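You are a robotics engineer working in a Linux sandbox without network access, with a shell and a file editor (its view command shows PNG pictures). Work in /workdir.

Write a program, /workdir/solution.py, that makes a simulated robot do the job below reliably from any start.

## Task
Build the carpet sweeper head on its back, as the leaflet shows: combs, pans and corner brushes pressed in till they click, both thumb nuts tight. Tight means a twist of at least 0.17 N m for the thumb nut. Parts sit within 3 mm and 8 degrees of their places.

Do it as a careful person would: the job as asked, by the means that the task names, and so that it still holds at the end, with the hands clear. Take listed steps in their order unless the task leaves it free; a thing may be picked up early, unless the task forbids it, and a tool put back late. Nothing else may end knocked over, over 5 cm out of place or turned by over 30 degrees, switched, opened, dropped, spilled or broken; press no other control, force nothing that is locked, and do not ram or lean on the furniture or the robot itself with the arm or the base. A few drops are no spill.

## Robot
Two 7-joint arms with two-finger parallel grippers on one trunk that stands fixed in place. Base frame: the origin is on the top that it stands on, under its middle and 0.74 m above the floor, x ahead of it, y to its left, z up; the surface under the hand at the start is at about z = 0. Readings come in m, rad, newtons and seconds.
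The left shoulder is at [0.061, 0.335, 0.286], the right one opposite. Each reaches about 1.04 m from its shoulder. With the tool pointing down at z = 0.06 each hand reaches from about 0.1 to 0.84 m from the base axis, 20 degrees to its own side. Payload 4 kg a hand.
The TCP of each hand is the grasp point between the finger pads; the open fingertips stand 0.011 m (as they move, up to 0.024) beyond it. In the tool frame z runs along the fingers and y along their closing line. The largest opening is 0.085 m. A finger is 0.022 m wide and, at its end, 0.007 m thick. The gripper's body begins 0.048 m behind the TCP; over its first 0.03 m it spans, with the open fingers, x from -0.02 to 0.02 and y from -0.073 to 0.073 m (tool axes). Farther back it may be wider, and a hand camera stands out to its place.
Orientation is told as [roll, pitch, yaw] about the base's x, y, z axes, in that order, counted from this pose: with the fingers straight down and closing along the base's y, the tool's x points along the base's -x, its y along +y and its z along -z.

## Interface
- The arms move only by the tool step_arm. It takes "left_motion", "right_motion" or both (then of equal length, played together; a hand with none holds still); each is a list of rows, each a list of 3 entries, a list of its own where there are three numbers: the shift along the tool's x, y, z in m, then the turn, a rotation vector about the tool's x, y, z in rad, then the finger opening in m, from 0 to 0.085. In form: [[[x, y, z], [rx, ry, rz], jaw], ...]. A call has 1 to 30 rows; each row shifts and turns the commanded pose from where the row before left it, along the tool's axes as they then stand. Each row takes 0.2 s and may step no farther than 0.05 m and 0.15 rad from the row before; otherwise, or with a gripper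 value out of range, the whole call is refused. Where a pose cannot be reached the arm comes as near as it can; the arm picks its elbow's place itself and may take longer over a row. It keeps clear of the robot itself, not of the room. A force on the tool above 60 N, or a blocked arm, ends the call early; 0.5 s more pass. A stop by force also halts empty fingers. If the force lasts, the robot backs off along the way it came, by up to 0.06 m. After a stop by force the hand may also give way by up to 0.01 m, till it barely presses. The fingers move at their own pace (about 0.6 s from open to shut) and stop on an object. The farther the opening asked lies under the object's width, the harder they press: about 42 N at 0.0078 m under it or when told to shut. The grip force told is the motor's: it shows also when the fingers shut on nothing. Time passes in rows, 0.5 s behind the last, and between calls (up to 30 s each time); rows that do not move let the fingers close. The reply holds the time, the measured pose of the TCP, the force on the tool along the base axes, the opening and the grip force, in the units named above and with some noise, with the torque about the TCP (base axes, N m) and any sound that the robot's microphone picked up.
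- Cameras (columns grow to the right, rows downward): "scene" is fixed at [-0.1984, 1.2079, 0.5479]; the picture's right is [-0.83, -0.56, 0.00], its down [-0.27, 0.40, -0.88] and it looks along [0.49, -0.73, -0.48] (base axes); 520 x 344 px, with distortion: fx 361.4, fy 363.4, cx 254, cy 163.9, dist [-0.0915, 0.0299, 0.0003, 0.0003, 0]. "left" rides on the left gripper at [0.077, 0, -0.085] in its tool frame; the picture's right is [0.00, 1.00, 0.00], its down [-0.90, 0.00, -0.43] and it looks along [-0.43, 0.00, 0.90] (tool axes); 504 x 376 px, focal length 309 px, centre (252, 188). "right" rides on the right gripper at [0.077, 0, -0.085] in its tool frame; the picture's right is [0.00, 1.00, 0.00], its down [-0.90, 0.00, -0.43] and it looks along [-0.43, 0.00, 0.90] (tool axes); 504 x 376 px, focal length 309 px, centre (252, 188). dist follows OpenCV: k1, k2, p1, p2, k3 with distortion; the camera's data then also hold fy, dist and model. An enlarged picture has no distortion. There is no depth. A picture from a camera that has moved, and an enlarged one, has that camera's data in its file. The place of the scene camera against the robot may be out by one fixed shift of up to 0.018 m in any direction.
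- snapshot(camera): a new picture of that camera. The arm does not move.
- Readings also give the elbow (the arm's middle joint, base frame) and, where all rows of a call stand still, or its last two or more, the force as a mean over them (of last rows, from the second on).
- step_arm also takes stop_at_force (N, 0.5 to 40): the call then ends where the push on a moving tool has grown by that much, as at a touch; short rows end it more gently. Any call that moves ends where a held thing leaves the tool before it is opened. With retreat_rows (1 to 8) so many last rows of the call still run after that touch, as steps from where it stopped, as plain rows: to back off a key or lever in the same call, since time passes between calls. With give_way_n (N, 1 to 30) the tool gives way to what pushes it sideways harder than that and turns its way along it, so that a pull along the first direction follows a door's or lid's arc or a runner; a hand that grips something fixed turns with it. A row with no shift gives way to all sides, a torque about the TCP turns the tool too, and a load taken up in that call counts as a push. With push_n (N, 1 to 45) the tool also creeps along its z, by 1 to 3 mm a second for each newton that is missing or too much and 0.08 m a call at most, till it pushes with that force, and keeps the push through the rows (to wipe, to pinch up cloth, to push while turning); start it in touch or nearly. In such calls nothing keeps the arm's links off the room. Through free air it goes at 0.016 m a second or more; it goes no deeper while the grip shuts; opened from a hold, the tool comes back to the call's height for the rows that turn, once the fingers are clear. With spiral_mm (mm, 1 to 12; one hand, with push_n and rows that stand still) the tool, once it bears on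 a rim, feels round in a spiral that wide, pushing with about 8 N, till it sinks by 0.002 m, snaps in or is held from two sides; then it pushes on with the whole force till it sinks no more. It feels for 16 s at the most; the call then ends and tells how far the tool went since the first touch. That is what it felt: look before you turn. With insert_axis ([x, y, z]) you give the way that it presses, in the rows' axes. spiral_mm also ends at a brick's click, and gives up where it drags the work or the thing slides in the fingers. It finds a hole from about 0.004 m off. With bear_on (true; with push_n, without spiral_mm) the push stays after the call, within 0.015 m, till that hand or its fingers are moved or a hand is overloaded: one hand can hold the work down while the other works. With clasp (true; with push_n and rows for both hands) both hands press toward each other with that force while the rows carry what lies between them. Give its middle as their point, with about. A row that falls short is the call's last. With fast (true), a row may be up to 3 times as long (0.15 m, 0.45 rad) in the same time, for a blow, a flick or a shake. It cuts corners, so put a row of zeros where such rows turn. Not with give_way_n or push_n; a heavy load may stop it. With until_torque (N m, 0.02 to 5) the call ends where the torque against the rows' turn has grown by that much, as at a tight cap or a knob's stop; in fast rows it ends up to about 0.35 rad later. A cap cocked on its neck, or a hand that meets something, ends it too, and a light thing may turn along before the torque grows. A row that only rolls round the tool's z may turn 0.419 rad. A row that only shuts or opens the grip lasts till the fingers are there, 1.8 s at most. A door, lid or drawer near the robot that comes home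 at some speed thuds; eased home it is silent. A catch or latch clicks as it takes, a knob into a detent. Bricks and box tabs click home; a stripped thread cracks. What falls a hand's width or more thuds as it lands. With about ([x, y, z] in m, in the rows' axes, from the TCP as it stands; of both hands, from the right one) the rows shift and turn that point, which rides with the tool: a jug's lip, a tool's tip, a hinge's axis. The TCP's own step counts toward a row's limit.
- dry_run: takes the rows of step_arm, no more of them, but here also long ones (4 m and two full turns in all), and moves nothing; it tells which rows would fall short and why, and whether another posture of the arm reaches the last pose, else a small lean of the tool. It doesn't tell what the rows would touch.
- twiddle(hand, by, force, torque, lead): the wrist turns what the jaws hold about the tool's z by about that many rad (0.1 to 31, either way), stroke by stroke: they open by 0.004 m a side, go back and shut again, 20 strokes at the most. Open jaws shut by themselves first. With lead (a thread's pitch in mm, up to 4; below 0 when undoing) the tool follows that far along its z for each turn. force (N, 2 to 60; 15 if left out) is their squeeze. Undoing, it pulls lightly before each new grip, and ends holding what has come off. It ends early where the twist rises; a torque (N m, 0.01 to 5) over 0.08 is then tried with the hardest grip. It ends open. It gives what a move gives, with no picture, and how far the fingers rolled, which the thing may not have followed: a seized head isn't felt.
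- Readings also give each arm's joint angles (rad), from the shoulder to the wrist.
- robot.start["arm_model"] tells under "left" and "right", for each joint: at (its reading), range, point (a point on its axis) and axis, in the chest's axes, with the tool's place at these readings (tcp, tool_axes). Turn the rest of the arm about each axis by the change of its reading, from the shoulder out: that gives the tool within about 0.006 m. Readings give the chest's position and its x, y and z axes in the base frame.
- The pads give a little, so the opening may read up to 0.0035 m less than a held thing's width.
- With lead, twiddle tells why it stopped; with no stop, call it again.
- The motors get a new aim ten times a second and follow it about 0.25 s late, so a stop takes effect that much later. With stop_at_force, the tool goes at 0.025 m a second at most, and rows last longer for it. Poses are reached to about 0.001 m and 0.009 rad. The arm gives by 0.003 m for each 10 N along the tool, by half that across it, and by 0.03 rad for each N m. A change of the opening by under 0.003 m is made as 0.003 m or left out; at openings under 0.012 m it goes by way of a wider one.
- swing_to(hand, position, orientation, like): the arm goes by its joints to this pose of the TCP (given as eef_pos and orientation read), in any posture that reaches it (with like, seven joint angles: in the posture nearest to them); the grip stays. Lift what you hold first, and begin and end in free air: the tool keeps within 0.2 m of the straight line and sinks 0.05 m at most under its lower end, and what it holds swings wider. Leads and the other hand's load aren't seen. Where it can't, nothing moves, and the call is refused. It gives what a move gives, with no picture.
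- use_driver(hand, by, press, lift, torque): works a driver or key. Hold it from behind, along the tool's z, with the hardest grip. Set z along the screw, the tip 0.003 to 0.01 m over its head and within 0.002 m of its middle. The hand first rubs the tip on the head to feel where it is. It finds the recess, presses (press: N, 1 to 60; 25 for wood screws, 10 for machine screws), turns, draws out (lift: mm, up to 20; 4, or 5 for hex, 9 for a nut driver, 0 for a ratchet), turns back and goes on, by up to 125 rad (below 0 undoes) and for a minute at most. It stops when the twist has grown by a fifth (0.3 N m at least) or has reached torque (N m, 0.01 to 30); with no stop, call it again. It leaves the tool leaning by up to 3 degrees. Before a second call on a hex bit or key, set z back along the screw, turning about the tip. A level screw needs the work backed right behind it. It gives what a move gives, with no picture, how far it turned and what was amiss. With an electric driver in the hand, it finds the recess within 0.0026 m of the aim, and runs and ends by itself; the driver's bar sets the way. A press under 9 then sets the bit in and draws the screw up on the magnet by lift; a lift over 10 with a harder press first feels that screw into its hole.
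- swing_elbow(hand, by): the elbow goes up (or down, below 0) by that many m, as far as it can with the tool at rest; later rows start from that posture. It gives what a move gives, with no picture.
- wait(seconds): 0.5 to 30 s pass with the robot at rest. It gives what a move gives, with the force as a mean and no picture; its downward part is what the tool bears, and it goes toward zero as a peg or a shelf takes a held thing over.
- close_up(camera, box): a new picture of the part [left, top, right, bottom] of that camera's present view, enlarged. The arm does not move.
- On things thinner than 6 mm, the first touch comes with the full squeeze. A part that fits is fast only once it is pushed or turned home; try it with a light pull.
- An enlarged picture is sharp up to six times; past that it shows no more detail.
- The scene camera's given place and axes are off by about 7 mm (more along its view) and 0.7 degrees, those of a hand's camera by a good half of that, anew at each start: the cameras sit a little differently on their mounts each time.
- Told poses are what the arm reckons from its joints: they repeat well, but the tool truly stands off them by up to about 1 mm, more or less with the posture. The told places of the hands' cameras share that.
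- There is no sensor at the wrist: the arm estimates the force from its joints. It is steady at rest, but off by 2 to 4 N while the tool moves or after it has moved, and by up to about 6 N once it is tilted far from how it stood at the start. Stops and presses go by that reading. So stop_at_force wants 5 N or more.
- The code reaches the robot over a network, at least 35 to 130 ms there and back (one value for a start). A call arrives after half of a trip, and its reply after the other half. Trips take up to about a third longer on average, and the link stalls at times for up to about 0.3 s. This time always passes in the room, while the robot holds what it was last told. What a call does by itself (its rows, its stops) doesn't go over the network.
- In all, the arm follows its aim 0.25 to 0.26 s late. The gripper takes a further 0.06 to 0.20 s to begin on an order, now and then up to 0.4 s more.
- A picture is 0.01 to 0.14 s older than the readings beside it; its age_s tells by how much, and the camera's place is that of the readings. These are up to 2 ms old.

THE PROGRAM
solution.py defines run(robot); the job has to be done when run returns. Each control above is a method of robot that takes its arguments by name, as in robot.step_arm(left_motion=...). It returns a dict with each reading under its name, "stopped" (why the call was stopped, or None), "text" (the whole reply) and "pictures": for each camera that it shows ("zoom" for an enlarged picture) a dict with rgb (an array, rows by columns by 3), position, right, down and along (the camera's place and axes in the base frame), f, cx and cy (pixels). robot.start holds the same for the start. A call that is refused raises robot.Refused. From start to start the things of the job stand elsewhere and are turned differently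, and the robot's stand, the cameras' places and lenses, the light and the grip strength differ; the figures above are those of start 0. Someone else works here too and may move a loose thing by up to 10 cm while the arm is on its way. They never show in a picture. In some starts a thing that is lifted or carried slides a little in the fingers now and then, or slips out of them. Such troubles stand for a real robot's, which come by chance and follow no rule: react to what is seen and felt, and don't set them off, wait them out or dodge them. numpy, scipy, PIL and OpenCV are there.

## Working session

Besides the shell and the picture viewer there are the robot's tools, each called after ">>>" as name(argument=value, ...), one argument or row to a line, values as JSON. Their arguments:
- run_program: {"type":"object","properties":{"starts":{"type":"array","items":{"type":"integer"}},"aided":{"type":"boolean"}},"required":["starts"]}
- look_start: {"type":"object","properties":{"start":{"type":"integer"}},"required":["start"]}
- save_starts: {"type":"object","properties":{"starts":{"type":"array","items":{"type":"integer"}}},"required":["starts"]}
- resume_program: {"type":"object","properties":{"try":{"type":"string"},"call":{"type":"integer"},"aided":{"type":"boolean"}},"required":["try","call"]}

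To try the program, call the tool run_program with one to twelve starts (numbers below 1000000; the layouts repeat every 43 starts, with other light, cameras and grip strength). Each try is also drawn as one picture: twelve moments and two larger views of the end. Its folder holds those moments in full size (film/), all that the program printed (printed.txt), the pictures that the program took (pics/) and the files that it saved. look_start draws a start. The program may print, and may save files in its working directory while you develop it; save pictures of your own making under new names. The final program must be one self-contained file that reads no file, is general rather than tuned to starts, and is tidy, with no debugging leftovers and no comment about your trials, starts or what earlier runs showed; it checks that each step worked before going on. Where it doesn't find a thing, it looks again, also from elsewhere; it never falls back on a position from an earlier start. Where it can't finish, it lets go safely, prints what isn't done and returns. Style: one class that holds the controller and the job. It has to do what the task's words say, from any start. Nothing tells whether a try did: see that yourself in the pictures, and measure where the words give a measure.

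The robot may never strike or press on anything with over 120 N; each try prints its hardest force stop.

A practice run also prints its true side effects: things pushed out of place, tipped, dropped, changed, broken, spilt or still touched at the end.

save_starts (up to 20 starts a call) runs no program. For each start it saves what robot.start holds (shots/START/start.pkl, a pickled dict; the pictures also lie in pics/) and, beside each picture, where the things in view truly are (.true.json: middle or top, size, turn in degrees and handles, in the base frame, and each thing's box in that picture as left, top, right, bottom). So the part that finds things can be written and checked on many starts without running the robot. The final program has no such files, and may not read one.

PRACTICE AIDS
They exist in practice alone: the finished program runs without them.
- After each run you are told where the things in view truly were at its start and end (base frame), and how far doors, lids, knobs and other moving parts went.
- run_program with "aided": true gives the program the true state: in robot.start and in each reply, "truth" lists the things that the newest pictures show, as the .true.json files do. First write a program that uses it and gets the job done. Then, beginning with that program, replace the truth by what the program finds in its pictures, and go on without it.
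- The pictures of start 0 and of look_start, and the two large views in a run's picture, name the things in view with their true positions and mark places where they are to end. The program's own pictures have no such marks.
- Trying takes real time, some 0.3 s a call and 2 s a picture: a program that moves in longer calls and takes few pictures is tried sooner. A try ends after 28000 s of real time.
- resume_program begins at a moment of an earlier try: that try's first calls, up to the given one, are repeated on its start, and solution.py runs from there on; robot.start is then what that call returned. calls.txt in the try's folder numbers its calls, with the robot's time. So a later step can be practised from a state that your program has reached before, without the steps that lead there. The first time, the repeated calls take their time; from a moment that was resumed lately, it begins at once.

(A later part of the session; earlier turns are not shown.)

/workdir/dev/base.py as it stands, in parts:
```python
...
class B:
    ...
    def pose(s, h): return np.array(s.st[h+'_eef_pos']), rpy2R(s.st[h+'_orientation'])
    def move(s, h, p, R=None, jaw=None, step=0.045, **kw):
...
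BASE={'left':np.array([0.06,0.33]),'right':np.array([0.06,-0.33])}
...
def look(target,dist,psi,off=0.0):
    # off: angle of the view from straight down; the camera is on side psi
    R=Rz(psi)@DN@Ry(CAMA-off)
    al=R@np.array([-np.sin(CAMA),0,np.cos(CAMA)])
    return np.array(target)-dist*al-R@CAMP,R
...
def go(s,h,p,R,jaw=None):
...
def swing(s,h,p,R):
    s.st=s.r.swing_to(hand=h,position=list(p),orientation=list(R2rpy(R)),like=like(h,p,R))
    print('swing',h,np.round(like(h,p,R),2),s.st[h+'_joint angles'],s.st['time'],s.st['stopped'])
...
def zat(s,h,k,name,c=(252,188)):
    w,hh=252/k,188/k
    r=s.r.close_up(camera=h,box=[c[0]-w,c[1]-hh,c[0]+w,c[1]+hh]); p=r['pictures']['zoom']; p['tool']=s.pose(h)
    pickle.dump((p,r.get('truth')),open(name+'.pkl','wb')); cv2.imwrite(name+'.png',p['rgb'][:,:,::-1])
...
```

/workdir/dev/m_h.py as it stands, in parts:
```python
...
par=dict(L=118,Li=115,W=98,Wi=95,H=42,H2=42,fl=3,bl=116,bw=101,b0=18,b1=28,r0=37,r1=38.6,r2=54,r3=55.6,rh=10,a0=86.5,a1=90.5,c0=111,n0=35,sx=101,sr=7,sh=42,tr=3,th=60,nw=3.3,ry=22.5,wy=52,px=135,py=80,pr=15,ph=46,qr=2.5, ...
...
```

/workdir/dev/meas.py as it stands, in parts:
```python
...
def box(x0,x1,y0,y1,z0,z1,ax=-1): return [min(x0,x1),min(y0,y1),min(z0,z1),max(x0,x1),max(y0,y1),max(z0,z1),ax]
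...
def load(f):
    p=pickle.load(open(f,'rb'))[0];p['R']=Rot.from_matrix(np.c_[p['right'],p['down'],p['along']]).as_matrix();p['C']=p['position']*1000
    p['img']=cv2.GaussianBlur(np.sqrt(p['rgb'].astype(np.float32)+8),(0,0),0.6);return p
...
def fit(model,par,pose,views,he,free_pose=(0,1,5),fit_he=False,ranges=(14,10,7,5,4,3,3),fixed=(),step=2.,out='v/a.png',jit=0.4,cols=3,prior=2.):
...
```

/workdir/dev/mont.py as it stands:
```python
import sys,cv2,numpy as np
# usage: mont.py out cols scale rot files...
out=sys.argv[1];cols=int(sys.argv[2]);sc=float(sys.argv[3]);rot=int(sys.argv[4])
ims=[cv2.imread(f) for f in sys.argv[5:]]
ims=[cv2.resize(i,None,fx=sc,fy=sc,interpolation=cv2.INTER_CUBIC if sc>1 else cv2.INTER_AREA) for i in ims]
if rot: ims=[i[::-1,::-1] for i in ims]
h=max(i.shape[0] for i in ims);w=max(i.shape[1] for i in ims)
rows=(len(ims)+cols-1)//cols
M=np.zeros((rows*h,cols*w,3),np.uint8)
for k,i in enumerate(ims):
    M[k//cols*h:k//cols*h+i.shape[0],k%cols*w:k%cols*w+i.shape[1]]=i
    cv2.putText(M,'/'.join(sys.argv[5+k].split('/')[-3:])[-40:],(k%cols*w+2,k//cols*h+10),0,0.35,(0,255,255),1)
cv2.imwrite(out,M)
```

View /workdir/v/a.png

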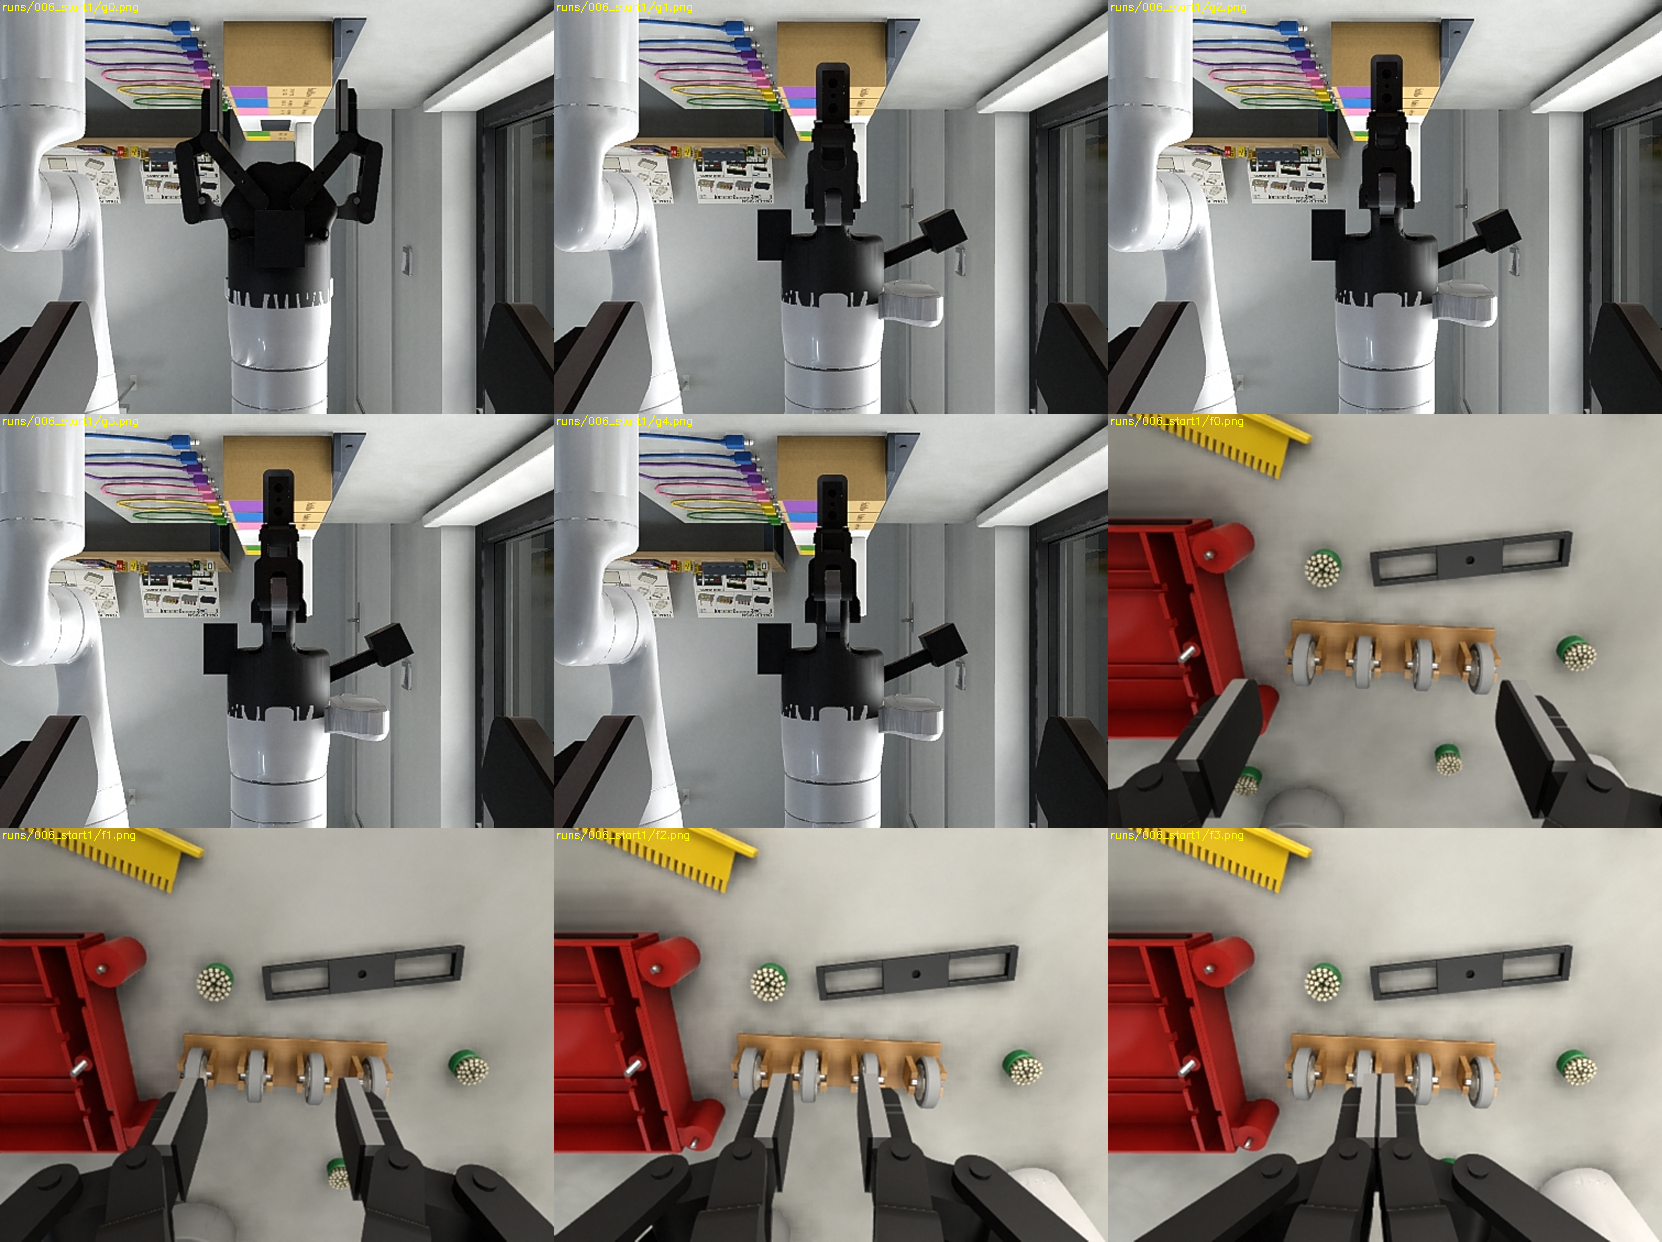

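```bash
cd /workdir; cat dev/base.py > solution.py; cat >> solution.py <<'E'
import io,contextlib
def run(robot):
  with contextlib.redirect_stdout(open('log.txt','w')):
    b = B(robot)
    H=[t for t in robot.start['truth'] if 'housing' in t['name']][0]['centre']
    def snap(h,name):
        r=robot.snapshot(camera=h); p=r['pictures'][h]; p['tool']=b.pose(h); p['opening']=b.st[h+'_opening']
        pickle.dump((p,r.get('truth')),open(name+'.pkl','wb')); cv2.imwrite(name+'.png',p['rgb'][:,:,::-1])
    def spot(h,az):
        return look(np.r_[BASE[h]+0.43*np.array([np.cos(az),np.sin(az)]),0],0.53,az,0)
    for h in ['left','right']:
        p,R=b.pose(h); b.move(h,[p[0]-0.03,p[1],0.38])
    for h,sg in [('right',-1),('left',1)]:
        b.swing(h,*spot(h,sg*1.25))
    for h,sg in [('right',-1),('left',1)]:
        for i,az in enumerate([1.25,0.42,-0.42,-1.25]):
            b.go(h,*spot(h,sg*az)); snap(h,f's_{h}{i}')
        if abs(H[1])<0.11:
            b.zat(h,2.5,f'f_{h}0',(110,295)); b.zat(h,2.5,f'f_{h}1',(394,295))
            az=np.arctan2(H[1]-BASE[h][1],H[0]-0.06)
            for i,(tw,off) in enumerate([(-2.2,0.444),(-1.1,0.444),(0,0.444),(0,0),(0,0.8),(1.1,0.444),(2.2,0.444)]):
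                b.go(h,*look(H,0.33,az+tw,off)); snap(h,f'c_{h}{i}')
            b.go(h,*spot(h,-sg*1.25))
        b.go(h,*spot(h,sg*1.25))
E
```

```text
(no output)
```

>>> run_program(
  starts=[24,26,37,3,7,14],
  aided=true,
)

```text
start 24: the program ran to its end; ended at 90 s after 56 calls; force stops 0; side effects: none; picture: runs/007_start24/film.png
truly, at the start (base frame, m): sweeper housing middle [0.242, -0.031, 0.03], turned -12.0 degrees; brush roller middle [0.214, 0.263, 0.028], turned -89.0 degrees; wheel guard middle [0.599, -0.537, 0.004], turned -8.0 degrees; brush roller middle [0.286, 0.264, 0.028], turned -89.0 degrees; wheel guard middle [0.427, -0.32, 0.004], turned 118.0 degrees; sweeper wheel middle [0.217, -0.23, 0.03], turned -90.0 degrees; sweeper wheel middle [0.217, -0.282, 0.03], turned -90.0 degrees; sweeper wheel middle [0.217, -0.334, 0.03], turned -90.0 degrees; sweeper wheel middle [0.215, -0.386, 0.03], turned -90.0 degrees; brush comb middle [0.451, 0.059, 0.019], turned -98.0 degrees; dust pan middle [0.374, 0.234, 0.02], turned 95.0 degrees; thumb nut middle [0.55, -0.331, 0.005], turned -174.0 degrees; brush comb middle [0.443, -0.165, 0.019], turned -91.0 degrees; dust pan middle [0.511, 0.338, 0.02], turned 74.0 degrees; thumb nut middle [0.411, -0.491, 0.005], turned -78.0 degrees; corner brush middle [0.402, -0.426, 0.01], turned 41.0 degrees
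truly, at the end (base frame, m): sweeper housing middle [0.242, -0.031, 0.03], turned -12.0 degrees; brush roller middle [0.214, 0.263, 0.028], turned -89.0 degrees; wheel guard middle [0.599, -0.537, 0.004], turned -8.0 degrees; brush roller middle [0.286, 0.264, 0.028], turned -89.0 degrees; wheel guard middle [0.427, -0.32, 0.004], turned 118.0 degrees; sweeper wheel middle [0.217, -0.23, 0.03], turned -90.0 degrees; sweeper wheel middle [0.217, -0.282, 0.03], turned -90.0 degrees; sweeper wheel middle [0.217, -0.334, 0.03], turned -90.0 degrees; sweeper wheel middle [0.215, -0.386, 0.03], turned -90.0 degrees; brush comb middle [0.451, 0.059, 0.019], turned -98.0 degrees; dust pan middle [0.374, 0.234, 0.02], turned 95.0 degrees; brush comb middle [0.443, -0.165, 0.019], turned -91.0 degrees; dust pan middle [0.511, 0.338, 0.02], turned 74.0 degrees; thumb nut middle [0.411, -0.491, 0.005], turned -78.0 degrees; corner brush middle [0.085, -0.47, 0.01], turned -125.0 degrees; corner brush middle [0.402, -0.426, 0.01], turned 41.0 degrees

start 26: the program ran to its end; ended at 90 s after 56 calls; force stops 0; side effects: none; picture: runs/007_start26/film.png
truly, at the start (base frame, m): sweeper housing middle [0.271, 0.04, 0.03], turned -77.0 degrees; brush roller middle [0.189, 0.365, 0.028], turned -77.0 degrees; wheel guard middle [0.31, -0.238, 0.004], turned -10.0 degrees; brush roller middle [0.259, 0.381, 0.028], turned -77.0 degrees; wheel guard middle [0.452, -0.247, 0.004], turned 97.0 degrees; sweeper wheel middle [0.241, -0.162, 0.03], turned -90.0 degrees; sweeper wheel middle [0.241, -0.214, 0.03], turned -90.0 degrees; sweeper wheel middle [0.241, -0.266, 0.03], turned -90.0 degrees; sweeper wheel middle [0.239, -0.318, 0.03],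 turned -90.0 degrees; brush comb middle [0.448, 0.178, 0.019], turned -82.0 degrees; dust pan middle [0.366, 0.375, 0.02], turned -73.0 degrees; thumb nut middle [0.398, -0.321, 0.005], turned -79.0 degrees; brush comb middle [0.444, -0.05, 0.005], turned 93.0 degrees; dust pan middle [0.558, 0.358, 0.02], turned -43.0 degrees; thumb nut middle [0.602, -0.281, 0.005], turned -172.0 degrees; corner brush middle [0.066, -0.093, 0.01], turned -62.0 degrees
truly, at the end (base frame, m): sweeper housing middle [0.271, 0.04, 0.03], turned -77.0 degrees; brush roller middle [0.189, 0.365, 0.028], turned -77.0 degrees; wheel guard middle [0.31, -0.238, 0.004], turned -10.0 degrees; brush roller middle [0.259, 0.381, 0.028], turned -77.0 degrees; wheel guard middle [0.452, -0.247, 0.004], turned 97.0 degrees; sweeper wheel middle [0.241, -0.162, 0.03], turned -90.0 degrees; sweeper wheel middle [0.241, -0.214, 0.03], turned -90.0 degrees; sweeper wheel middle [0.241, -0.266, 0.03], turned -90.0 degrees; sweeper wheel middle [0.239, -0.318, 0.03], turned -90.0 degrees; brush comb middle [0.448, 0.178, 0.019], turned -82.0 degrees; dust pan middle [0.366, 0.375, 0.02], turned -73.0 degrees; thumb nut middle [0.398, -0.321, 0.005], turned -79.0 degrees; brush comb middle [0.444, -0.05, 0.005], turned 93.0 degrees; dust pan middle [0.558, 0.358, 0.02], turned -43.0 degrees; thumb nut middle [0.602, -0.281, 0.005], turned -172.0 degrees; corner brush middle [0.066, -0.093, 0.01], turned -62.0 degrees

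start 37: the program ran to its end; ended at 90 s after 56 calls; force stops 0; side effects: none; picture: runs/007_start37/film.png
truly, at the start (base frame, m): sweeper housing middle [0.266, 0.103, 0.03], turned -93.0 degrees; brush roller middle [0.173, 0.443, 0.028], turned -97.0 degrees; wheel guard middle [0.34, -0.135, 0.004], turned -90.0 degrees; wheel guard middle [0.377, -0.195, 0.004], turned -96.0 degrees; sweeper wheel middle [0.212, -0.129, 0.03], turned -98.0 degrees; sweeper wheel middle [0.205, -0.18, 0.03], turned -98.0 degrees; sweeper wheel middle [0.198, -0.232, 0.03], turned -98.0 degrees; sweeper wheel middle [0.189, -0.283, 0.03], turned -98.0 degrees; dust pan middle [0.322, 0.443, 0.02], turned -95.0 degrees; thumb nut middle [0.463, -0.133, 0.005], turned -151.0 degrees; brush comb middle [0.401, 0.009, 0.019], turned -87.0 degrees; dust pan middle [0.523, 0.468, 0.02], turned 15.0 degrees; thumb nut middle [0.336, -0.383, 0.005], turned 54.0 degrees; corner brush middle [0.493, -0.38, 0.01], turned -22.0 degrees; corner brush middle [0.36, -0.307, 0.01], turned -105.0 degrees; corner brush middle [0.301, -0.289, 0.01], turned -143.0 degrees
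truly, at the end (base frame, m): sweeper housing middle [0.266, 0.103, 0.03], turned -93.0 degrees; brush roller middle [0.173, 0.443, 0.028], turned -97.0 degrees; wheel guard middle [0.34, -0.135, 0.004], turned -90.0 degrees; brush roller middle [0.245, 0.434, 0.028], turned -97.0 degrees; wheel guard middle [0.377, -0.195, 0.004], turned -96.0 degrees; sweeper wheel middle [0.212, -0.129, 0.03], turned -98.0 degrees; sweeper wheel middle [0.205, -0.18, 0.03], turned -98.0 degrees; sweeper wheel middle [0.198, -0.232, 0.03], turned -98.0 degrees; sweeper wheel middle [0.189, -0.283, 0.03], turned -98.0 degrees; brush comb middle [0.042, 0.173, 0.005], turned 99.0 degrees; thumb nut middle [0.463, -0.133, 0.005], turned -151.0 degrees; brush comb middle [0.401, 0.009, 0.019], turned -87.0 degrees; dust pan middle [0.523, 0.468, 0.02], turned 15.0 degrees; thumb nut middle [0.336, -0.383, 0.005], turned 54.0 degrees; corner brush middle [0.493, -0.38, 0.01], turned -22.0 degrees; corner brush middle [0.36, -0.307, 0.01], turned -105.0 degrees

start 3: the program ran to its end; ended at 46 s after 22 calls; force stops 0; side effects: none; picture: runs/007_start3/film.png
truly, at the start (base frame, m): sweeper housing middle [0.274, 0.61, 0.03], turned -88.0 degrees; brush roller middle [0.192, 0.936, 0.028], turned -90.0 degrees; wheel guard middle [0.325, 0.355, 0.004], turned -86.0 degrees; brush roller middle [0.264, 0.936, 0.028], turned -90.0 degrees; wheel guard middle [0.504, 0.303, 0.004], turned 39.0 degrees; sweeper wheel middle [0.183, 0.418, 0.03], turned -89.0 degrees; sweeper wheel middle [0.184, 0.366, 0.03], turned -89.0 degrees; sweeper wheel middle [0.185, 0.314, 0.03], turned -89.0 degrees; sweeper wheel middle [0.184, 0.262, 0.03], turned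 -89.0 degrees; brush comb middle [0.092, 0.653, 0.005], turned -75.0 degrees; dust pan middle [0.052, 0.87, 0.02], turned -94.0 degrees; thumb nut middle [0.176, 0.056, 0.005], turned 140.0 degrees; brush comb middle [0.415, 0.495, 0.019], turned -90.0 degrees; dust pan middle [0.355, 0.888, 0.02], turned -89.0 degrees; thumb nut middle [0.465, 0.143, 0.005], turned 51.0 degrees; corner brush middle [0.319, 0.411, 0.01], turned -97.0 degrees
truly, at the end (base frame, m): sweeper housing middle [0.274, 0.61, 0.03], turned -88.0 degrees; brush roller middle [0.192, 0.936, 0.028], turned -90.0 degrees; wheel guard middle [0.325, 0.355, 0.004], turned -86.0 degrees; brush roller middle [0.264, 0.936, 0.028], turned -90.0 degrees; wheel guard middle [0.504, 0.303, 0.004], turned 39.0 degrees; sweeper wheel middle [0.183, 0.418, 0.03], turned -89.0 degrees; sweeper wheel middle [0.184, 0.366, 0.03], turned -89.0 degrees; sweeper wheel middle [0.185, 0.314, 0.03], turned -89.0 degrees; sweeper wheel middle [0.184, 0.262, 0.03], turned -89.0 degrees; brush comb middle [0.092, 0.653, 0.005], turned -75.0 degrees; dust pan middle [0.052, 0.87, 0.02], turned -94.0 degrees; thumb nut middle [0.176, 0.056, 0.005], turned 140.0 degrees; brush comb middle [0.415, 0.495, 0.019], turned -90.0 degrees; dust pan middle [0.355, 0.888, 0.02], turned -89.0 degrees; thumb nut middle [0.465, 0.143, 0.005], turned 51.0 degrees; corner brush middle [0.319, 0.411, 0.01], turned -97.0 degrees

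start 7: the program ran to its end; ended at 47 s after 22 calls; force stops 0; side effects: none; picture: runs/007_start7/film.png
truly, at the start (base frame, m): sweeper housing middle [0.265, 0.274, 0.03], turned 87.0 degrees; brush roller middle [0.146, 0.557, 0.028], turned -75.0 degrees; wheel guard middle [0.449, -0.004, 0.004], turned -99.0 degrees; brush roller middle [0.216, 0.575, 0.028], turned -75.0 degrees; wheel guard middle [0.325, -0.076, 0.004], turned -177.0 degrees; sweeper wheel middle [0.229, 0.038, 0.03], turned -86.0 degrees; sweeper wheel middle [0.233, -0.013, 0.03], turned -86.0 degrees; sweeper wheel middle [0.236, -0.065, 0.03], turned -86.0 degrees; sweeper wheel middle [0.239, -0.117, 0.03], turned -86.0 degrees; brush comb middle [0.44, 0.426, 0.005], turned 73.0 degrees; dust pan middle [0.343, 0.639, 0.02], turned 92.0 degrees; thumb nut middle [0.55, -0.127, 0.005], turned -35.0 degrees; brush comb middle [0.407, 0.172, 0.019], turned -86.0 degrees; dust pan middle [0.554, 0.631, 0.02], turned -96.0 degrees; thumb nut middle [0.062, -0.087, 0.005], turned 169.0 degrees; corner brush middle [0.082, 0.084, 0.01], turned -154.0 degrees
truly, at the end (base frame, m): sweeper housing middle [0.265, 0.274, 0.03], turned 87.0 degrees; wheel guard middle [0.449, -0.004, 0.004], turned -99.0 degrees; wheel guard middle [0.325, -0.076, 0.004], turned -177.0 degrees; sweeper wheel middle [0.229, 0.038, 0.03], turned -86.0 degrees; sweeper wheel middle [0.233, -0.013, 0.03], turned -86.0 degrees; sweeper wheel middle [0.236, -0.065, 0.03], turned -86.0 degrees; sweeper wheel middle [0.239, -0.117, 0.03], turned -86.0 degrees; brush comb middle [0.44, 0.426, 0.005], turned 73.0 degrees; dust pan middle [0.343, 0.639, 0.02], turned 92.0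 degrees; thumb nut middle [0.55, -0.127, 0.005], turned -35.0 degrees; brush comb middle [0.407, 0.172, 0.019], turned -86.0 degrees; dust pan middle [0.554, 0.631, 0.02], turned -96.0 degrees; thumb nut middle [0.062, -0.087, 0.005], turned 169.0 degrees; corner brush middle [0.082, 0.084, 0.01], turned -154.0 degrees; corner brush middle [0.435, -0.093, 0.01], turned -155.0 degrees; corner brush middle [0.133, -0.216, 0.01], turned -16.0 degrees

start 14: the program ran to its end; ended at 42 s after 22 calls; force stops 0; side effects: none; picture: runs/007_start14/film.png
truly, at the start (base frame, m): sweeper housing middle [0.3, -0.318, 0.03], turned -89.0 degrees; brush roller middle [0.211, -0.045, 0.028], turned -101.0 degrees; wheel guard middle [0.132, -0.801, 0.004], turned 84.0 degrees; brush roller middle [0.282, -0.058, 0.028], turned -101.0 degrees; wheel guard middle [0.358, -0.619, 0.004], turned 49.0 degrees; sweeper wheel middle [0.241, -0.562, 0.03], turned -90.0 degrees; sweeper wheel middle [0.241, -0.614, 0.03], turned -90.0 degrees; sweeper wheel middle [0.241, -0.666, 0.03], turned -90.0 degrees; sweeper wheel middle [0.24, -0.718, 0.03], turned -90.0 degrees; brush comb middle [0.43, -0.187, 0.019], turned -88.0 degrees; dust pan middle [0.362, -0.007, 0.02], turned -87.0 degrees; thumb nut middle [0.401, -0.5, 0.005], turned 89.0 degrees; brush comb middle [0.457, -0.464, 0.019], turned -87.0 degrees; dust pan middle [0.467, 0.028, 0.02], turned -94.0 degrees; thumb nut middle [0.499, -0.592, 0.005], turned -109.0 degrees; corner brush middle [0.158, -0.557, 0.01], turned 90.0 degrees
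truly, at the end (base frame, m): sweeper housing middle [0.3, -0.318, 0.03], turned -89.0 degrees; brush roller middle [0.211, -0.045, 0.028], turned -101.0 degrees; wheel guard middle [0.132, -0.801, 0.004], turned 84.0 degrees; brush roller middle [0.282, -0.058, 0.028], turned -101.0 degrees; wheel guard middle [0.358, -0.619, 0.004], turned 49.0 degrees; sweeper wheel middle [0.241, -0.562, 0.03], turned -90.0 degrees; sweeper wheel middle [0.241, -0.614, 0.03], turned -90.0 degrees; sweeper wheel middle [0.241, -0.666, 0.03], turned -90.0 degrees; sweeper wheel middle [0.24, -0.718, 0.03], turned -90.0 degrees; brush comb middle [0.43, -0.187, 0.019], turned -88.0 degrees; dust pan middle [0.362, -0.007, 0.02], turned -87.0 degrees; thumb nut middle [0.401, -0.5, 0.005], turned 89.0 degrees; brush comb middle [0.457, -0.464, 0.019], turned -87.0 degrees; dust pan middle [0.467, 0.028, 0.02], turned -94.0 degrees; thumb nut middle [0.499, -0.592, 0.005], turned -109.0 degrees; corner brush middle [0.158, -0.557, 0.01], turned 90.0 degrees
```

```bash
cd /workdir; ls runs; R=$(ls -d runs/*_start7); R2=$(ls -d runs/*_start24); python3 dev/mont.py v/a.png 4 1 0 $R/s_*.png $R2/f_*.png; cut -c1-170 $R/log.txt
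```

```text
002_start1
004_start0
005_start1
006_start1
007_start14
007_start24
007_start26
007_start3
007_start37
007_start7
move left [0.3973 0.3361 0.38  ] err [0.0003 0.0006 0.0002] 0.004 None [] 1.2
move right [ 0.4166 -0.113   0.38  ] err [ 0.     -0.0005  0.0004] 0.004 None [] 2.2
swing right [-1.25 -0.12  0.    1.7   0.    1.12  0.  ] [-1.211, -0.122, 0.038, 1.705, 0.002, 1.114, 0.002] 10.1 None
swing left [-1.25 -0.12  0.    1.7   0.    1.12 -0.  ] [-1.229, -0.12, 0.021, 1.703, 0.003, 1.115, -0.003] 18.2 None
go right [ 0.26 -1.25  0.7  -0.   -0.44  0.  ] err [ 0.     -0.0001 -0.0004] 0.0014 None [-1.21, -0.12, 0.04, 1.705, 0.003, 1.114, 0.002] 19.0
go right [ 0.26 -0.42  0.7   0.   -0.44  0.  ] err [ 0.0002 -0.0012  0.0006] 0.0032 None [-0.794, -0.117, -0.312, 1.691, -0.065, 1.117, 0.072] 21.9
go right [ 0.26  0.42  0.7  -0.   -0.44  0.  ] err [ 0.0015 -0.0004  0.0005] 0.005 None [-0.504, -0.145, -0.756, 1.677, -0.178, 1.134, 0.188] 24.8
go right [ 0.26  1.25  0.7   0.   -0.44  0.  ] err [-0.0017 -0.0001  0.0008] 0.0056 None [-0.106, -0.264, -0.99, 1.684, -0.393, 1.19, 0.408] 27.0
go right [ 0.26 -1.25  0.7  -0.   -0.44  0.  ] err [ 0.0018  0.0005 -0.0007] 0.0047 None [-1.199, -0.12, 0.04, 1.705, 0.012, 1.115, -0.012] 32.8
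go left [ 0.26  1.25  0.7   0.   -0.44  0.  ] err [ 0.     -0.      0.0001] 0.0019 None [-1.229, -0.12, 0.021, 1.703, 0.005, 1.115, -0.003] 33.6
go left [ 0.26  0.42  0.7  -0.   -0.44 -0.  ] err [-0.0012  0.0002 -0.0006] 0.0067 None [-0.812, -0.119, -0.323, 1.696, -0.073, 1.119, 0.086] 36.5
go left [ 0.26 -0.42  0.7   0.   -0.44  0.  ] err [ 0.002  -0.0002 -0.0011] 0.0042 None [-0.452, -0.141, -0.717, 1.688, -0.166, 1.121, 0.175] 39.7
go left [ 0.26 -1.25  0.7  -0.   -0.44  0.  ] err [-0.0004 -0.0005 -0.0005] 0.0066 None [-0.103, -0.246, -1.009, 1.676, -0.363, 1.187, 0.38] 41.9
go left [ 0.26  1.25  0.7   0.   -0.44  0.  ] err [-0.0011  0.0005 -0.0026] 0.0043 None [-1.196, -0.12, 0.051, 1.71, 0.01, 1.11, -0.007] 47.1
```

View /workdir/v/a.png

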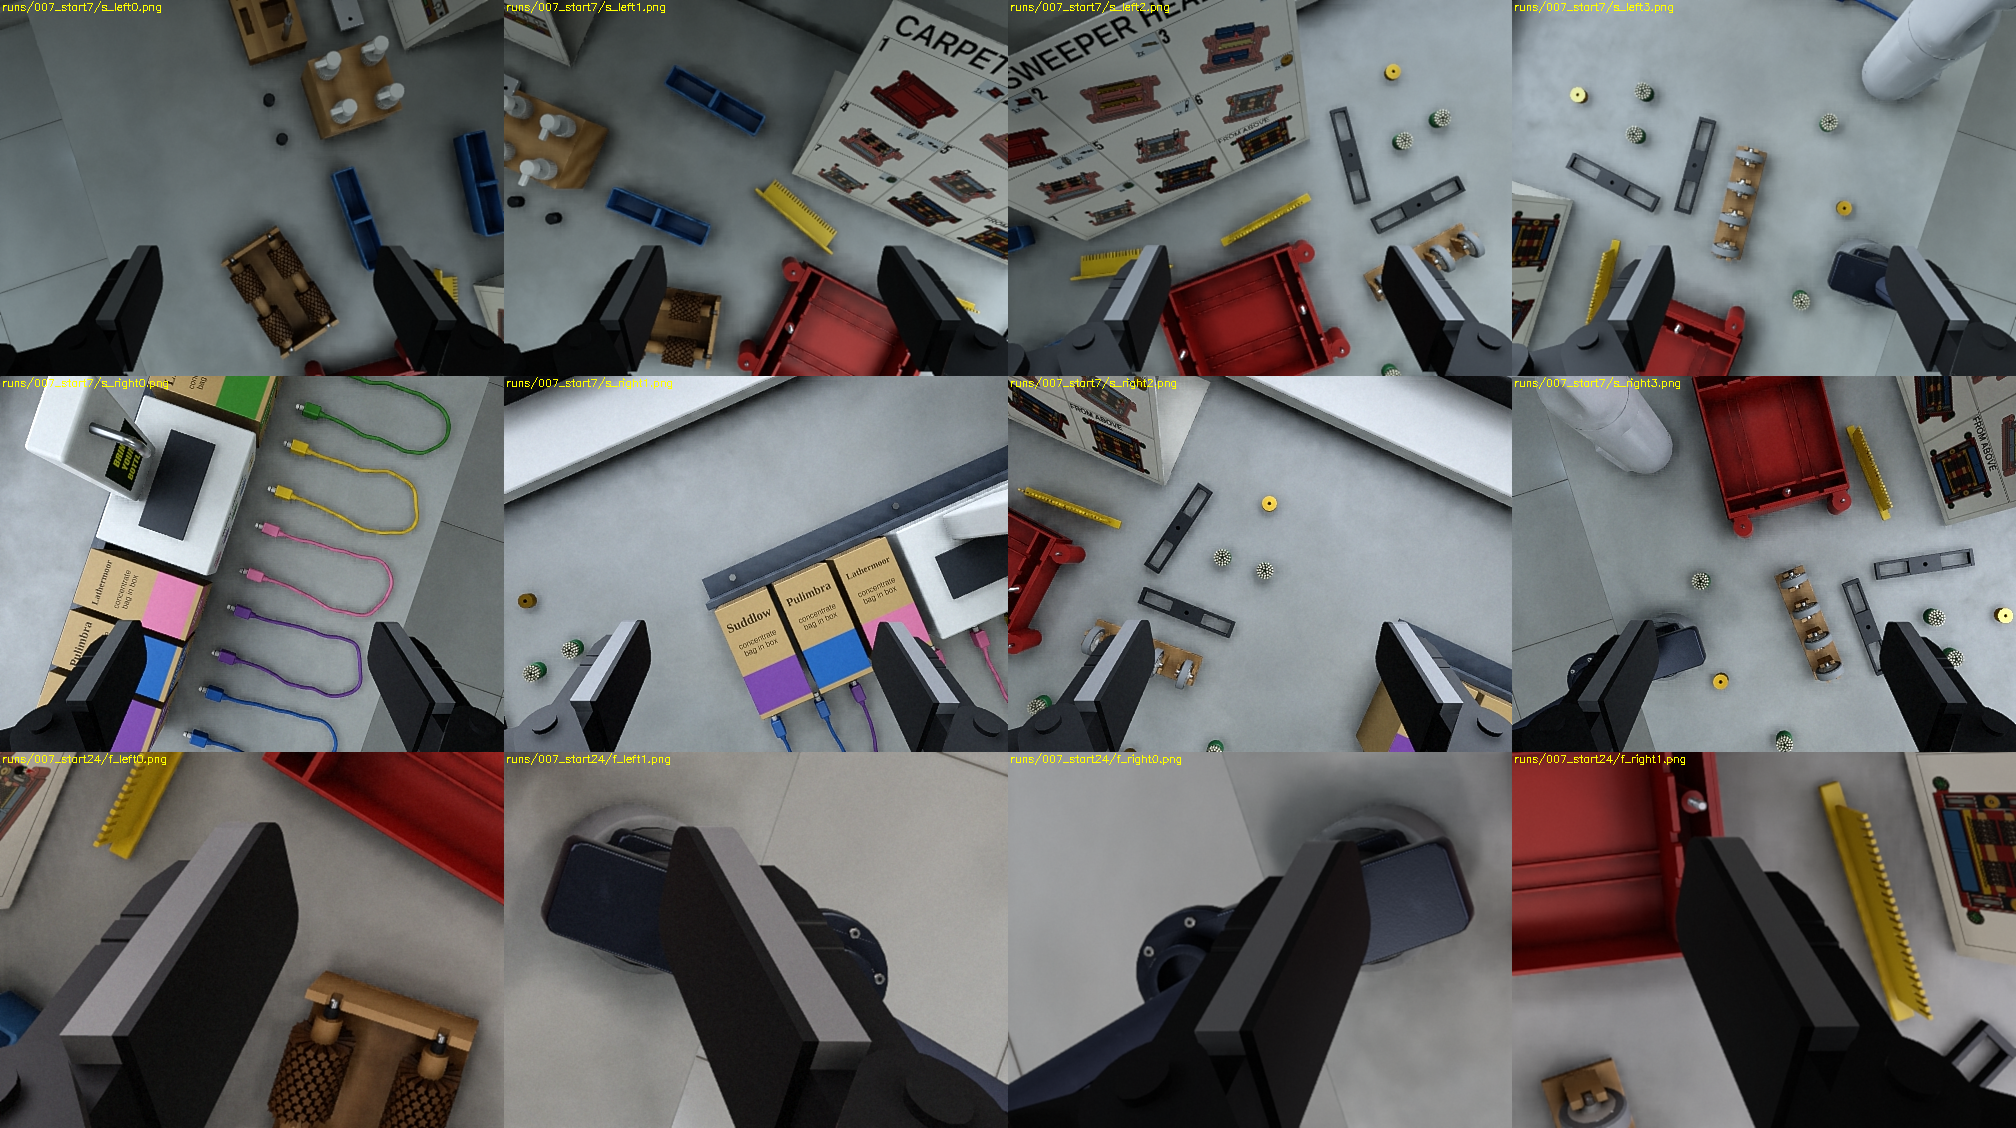

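```bash
cd /workdir && cat > dev/m_f.py <<'E'
from meas import *
import io,contextlib
exec(open('dev/m_h.py').read().split('V=[')[0].split('import *')[1])
np.set_printoptions(precision=2,suppress=True,linewidth=200)
par.update(L=118,Li=114.8,W=98,Wi=94.85,H=43.8,H2=44,fl=4,bl=114,bw=100.7,b0=14,b1=26.3,r0=37.5,r1=39.5,r2=54.5,r3=56.5,rh=8.8,a0=86,a1=90.3,c0=109.8,n0=37,sx=100,sr=7,sh=44,tr=3,th=59.5,nw=3.4,ry=22.5,wy=52,pr=14.85,ph=44,qr=1.7,qh=54,eh=42)
s=sys.argv[1];h=sys.argv[2];D=f'runs/007_start{s}'
V=[load(f'{D}/c_{h}{i}.pkl') for i in range(7)]
print(s,h,'told',np.array([v['tool'][1].T@(v['C']-v['tool'][0]*1000) for v in V[::2]]).ravel(), np.array([Rot.from_matrix(v['tool'][1].T@v['R']).as_euler('zyx')*1000 for v in V[::3]]).ravel())
H=[t for t in pickle.load(open(f'{D}/c_{h}0.pkl','rb'))[1] if 'housing' in t['name']][0]
fx=[k for k in par if k not in('b0','b1','bw','sx','c0','a1')]
with contextlib.redirect_stdout(io.StringIO()):
    he=fit(housing,par,[H['centre'][0]*1000,H['centre'][1]*1000,0,0,0,H['yaw']],V,np.zeros(6),fit_he=True,fixed=fx,step=5,ranges=(10,8,5,4,3),jit=0.3)
he=fit(housing,par,[H['centre'][0]*1000,H['centre'][1]*1000,0,0,0,H['yaw']],V,he,fit_he=True,fixed=fx,step=4,ranges=(3,2,2,1.5,1.5),jit=0.3,out=f'v/c{s}{h}.png')
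pickle.dump(he,open(f'dev/he{s}{h}.pkl','wb'))
E
for s in 24 26 37; do (OMP_NUM_THREADS=1 python3 dev/m_f.py $s left > /tmp/l.txt &  OMP_NUM_THREADS=1 python3 dev/m_f.py $s right > /tmp/r.txt; wait; cat /tmp/l.txt /tmp/r.txt); done
```

```text
24 left told [ 76.81   0.73 -84.5   76.13  -0.15 -84.43  76.53  -1.04 -84.47  77.08   0.19 -84.45] [1569.87 -445.57   -1.33 1572.68 -445.51    1.78 1573.27 -442.69    1.76]
housing {'bw': 100.69, 'b0': 26.1, 'b1': 26.39, 'a1': 90.55, 'c0': 109.89, 'sx': 100.16} pose [242.46 -29.53   0.     0.    -0.   -12.14] he [ 3.7  -0.94  5.77  0.37  0.38 -1.5 ] jit [-0.1 -0.1  0.2 -0.   0.   0.4  0.   0.1 -0.2 -0.2  0.   0.3  0.4  0.1 -0.2 -0.  -0.2 -0.1 -0.1  0.1 -0.3]
24 right told [ 76.19  -0.27 -84.43  77.27  -0.79 -84.07  77.46  -0.74 -84.61  76.96   0.63 -84.53] [1571.02 -445.7     1.62 1571.58 -444.49    0.21 1570.22 -447.55   -4.07]
housing {'bw': 100.73, 'b0': 22.7, 'b1': 26.83, 'a1': 90.82, 'c0': 109.85, 'sx': 100.31} pose [241.85 -29.28  -0.     0.    -0.   -12.24] he [-0.4  -6.3  -7.26 -0.93 -1.82  3.02] jit [ 0.1  0.   0.3 -0.1 -0.1  0.   0.   0.1 -0.2  0.  -0.2  0.2  0.1  0.5 -0.5  0.1 -0.1  0.  -0.3 -0.4  0.3]
26 left told [ 77.16   0.54 -84.57  76.66   0.54 -84.65  76.67   0.58 -84.85  76.67  -0.17 -84.75] [1569.03 -445.64   -0.4  1572.24 -446.28    0.81 1571.57 -444.05    0.16]
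housing {'bw': 101.15, 'b0': 25.01, 'b1': 25.17, 'a1': 90.44, 'c0': 109.94, 'sx': 100.23} pose [271.31  40.44   0.     0.     0.   -76.52] he [-0.79 -3.2  -1.99 -0.08  1.6   0.15] jit [-0.2  0.3 -0.4 -0.  -0.2 -0.   0.  -0.1 -0.1  0.1  0.4  0.4 -0.1 -0.   0.3  0.1 -0.2 -0.1  0.1 -0.1 -0.1]
26 right told [ 76.47   0.59 -84.2   76.4   -0.63 -84.15  76.47  -0.73 -84.66  77.64  -0.01 -84.65] [1570.83 -444.33    0.6  1571.48 -443.38   -1.47 1571.61 -446.76   -0.77]
housing {'bw': 100.59, 'b0': 12.83, 'b1': 26.21, 'a1': 90.7, 'c0': 109.79, 'sx': 100.23} pose [271.29  39.28  -0.     0.    -0.   -76.45] he [ 1.59  1.88 -4.34  0.69  1.72 -0.18] jit [ 0.1 -0.1 -0.  -0.1 -0.1 -0.1  0.1  0.1 -0.2 -0.1 -0.   0.1  0.   0.4 -0.2 -0.  -0.1 -0.1  0.  -0.2  0.5]
37 left told [ 77.56  -0.36 -84.64  76.64   0.74 -84.84  76.75   1.09 -85.    76.23  -0.65 -85.1 ] [1571.12 -445.8     0.07 1570.   -446.89    0.43 1571.97 -444.84    0.45]
housing {'bw': 100.74, 'b0': 11.9, 'b1': 26.17, 'a1': 90.5, 'c0': 109.88, 'sx': 100.25} pose [265.69 102.27  -0.    -0.    -0.   -92.54] he [ 2.59 -3.08  0.83 -0.29  0.82 -3.89] jit [ 0.   0.1  0.1  0.2 -0.2 -0.   0.   0.1  0.  -0.  -0.2  0.  -0.2  0.2 -0.2  0.   0.1 -0.  -0.1 -0.2  0.2]
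37 right told [ 77.27   0.98 -84.27  76.08  -0.46 -84.3   75.82  -0.45 -83.83  77.86  -0.44 -84.6 ] [1571.12 -443.6     0.47 1571.37 -445.57   -0.27 1571.29 -445.34    1.23]
housing {'bw': 101.13, 'b0': 25.35, 'b1': 25.84, 'a1': 90.95, 'c0': 109.75, 'sx': 100.35} pose [266.   101.58  -0.     0.    -0.   -92.69] he [-1.79 -1.24 -4.55 -4.13 -0.52 -1.71] jit [-0.2  0.2 -0.   0.2  0.1 -0.4  0.1  0.1 -0.1 -0.  -0.3  0.  -0.1  0.1  0.2  0.  -0.   0.3  0.  -0.2 -0. ]
```

```bash
cd /workdir && cat > /tmp/t.py <<'E'
import sys,glob; sys.path.insert(0,'dev')
from meas import *
np.set_printoptions(precision=2,suppress=True,linewidth=200)
for s in (24,26,37):
  for h in('left','right'):
    V=[load(f) for f in sorted(glob.glob(f'runs/007_start{s}/[cs]_{h}*.pkl'))]
    A=np.vstack([np.c_[v['R'],np.eye(3)] for v in V]);b=np.concatenate([v['tool'][0]*1000-v['C'] for v in V])
    x=np.linalg.lstsq(A,b,rcond=None)[0]
    M=Rot.from_matrix([v['tool'][1].T@v['R'] for v in V]);m=M.mean()
    print(s,h,-m.apply(x[:3]),x[3:],'rms',(A@x-b).reshape(-1,3).std(0),m.as_euler('zyx')*1000,(M*m.inv()).as_rotvec().std(0)*1000)
E
python3 /tmp/t.py; cat > dev/m_g.py <<'E'
from meas import *
import meas
np.set_printoptions(precision=2,suppress=True,linewidth=200)
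MR=Rot.from_euler('zyx',[np.pi/2,-0.445,0]).as_matrix();MP=np.array([76.8,0,-84.6])
def fingers(p):
    S=[]
    for s in(-1,1):
        S+=[box(-p['xb'],11,s*p['y0'],s*p['y2'],p['z0'],p['z1']),box(0,11.2,s*p['y1'],s*p['y2']-s*.5,p['z0']+1,p['z1']-1),box(-p['xt'],p['xt'],s*p['y0'],s*p['y2'],0,p['z2'])]
    return S
for s in (24,26,37):
  for h in('left','right'):
    V=[load(f'runs/007_start{s}/f_{h}{i}.pkl') for i in(0,1)]
    for v in V: v['R']=MR;v['C']=MP
    he=pickle.load(open(f'dev/he{s}{h}.pkl','rb'))
    fit(fingers,dict(xb=11,y0=42.7,y1=44,y2=50,z0=-26.5,z1=7,z2=11,xt=9),[0]*6,V,he,free_pose=(0,1),ranges=(20,14,10,7,5,4,3,2),jit=0.001,step=1,cols=2,out=f'v/f{s}{h}.png')
E
python3 dev/m_g.py | sed 's/ he .*//'; python3 dev/mont.py v/a.png 1 1 0 v/f24left.png v/f37right.png
```

```text
24 left [ 76.81   0.   -84.42] [-0.16 -0.61 -0.29] rms [0.24 0.2  0.24] [1571.74 -444.7     0.87] [1.2  1.02 0.9 ]
24 right [ 76.69  -0.05 -84.61] [ 0.24 -0.85  0.27] rms [0.16 0.16 0.24] [1571.57 -444.06    0.23] [1.63 1.43 1.83]
26 left [ 76.82   0.1  -84.49] [ 0.31 -0.12 -0.21] rms [0.16 0.22 0.2 ] [1571.01 -444.74    0.4 ] [0.87 0.82 0.95]
26 right [ 76.77  -0.   -84.47] [ 0.63 -0.01  0.11] rms [0.1  0.12 0.21] [1571.54 -444.52    0.44] [1.03 1.08 0.59]
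37 left [ 76.83   0.08 -84.96] [0.57 0.33 0.11] rms [0.16 0.14 0.15] [1571.62 -444.75    0.46] [1.51 0.97 1.01]
37 right [ 76.85   0.11 -84.54] [0.77 0.75 0.25] rms [0.16 0.13 0.25] [1571.53 -444.7     0.48] [0.79 0.88 0.6 ]
fingers {'xb': 10.9, 'y0': 42.88, 'y1': 44.33, 'y2': 49.6, 'z0': -26.47, 'z1': 7.6, 'z2': 11.07, 'xt': 8.39} pose [-0.26  0.21  0.   -0.   -0.    0.  ]
fingers {'xb': 10.89, 'y0': 42.86, 'y1': 44.24, 'y2': 49.56, 'z0': -27.0, 'z1': 7.72, 'z2': 10.6, 'xt': 8.49} pose [ 0.17  0.16 -0.   -0.   -0.    0.  ]
fingers {'xb': 10.98, 'y0': 42.82, 'y1': 44.29, 'y2': 49.53, 'z0': -26.78, 'z1': 8.14, 'z2': 10.83, 'xt': 8.59} pose [-0.42 -0.46  0.   -0.   -0.    0.  ]
fingers {'xb': 11.01, 'y0': 42.86, 'y1': 44.24, 'y2': 49.56, 'z0': -26.96, 'z1': 7.62, 'z2': 10.62, 'xt': 8.51} pose [-0.14  0.04 -0.    0.   -0.   -0.  ]
fingers {'xb': 10.86, 'y0': 42.75, 'y1': 44.2, 'y2': 49.45, 'z0': -26.66, 'z1': 7.85, 'z2': 10.79, 'xt': 8.34} pose [-0.   -0.08  0.    0.   -0.   -0.  ]
fingers {'xb': 11.05, 'y0': 43.09, 'y1': 44.45, 'y2': 49.83, 'z0': -26.99, 'z1': 7.76, 'z2': 10.68, 'xt': 8.59} pose [-0.25  0.25 -0.   -0.   -0.   -0.  ]
```

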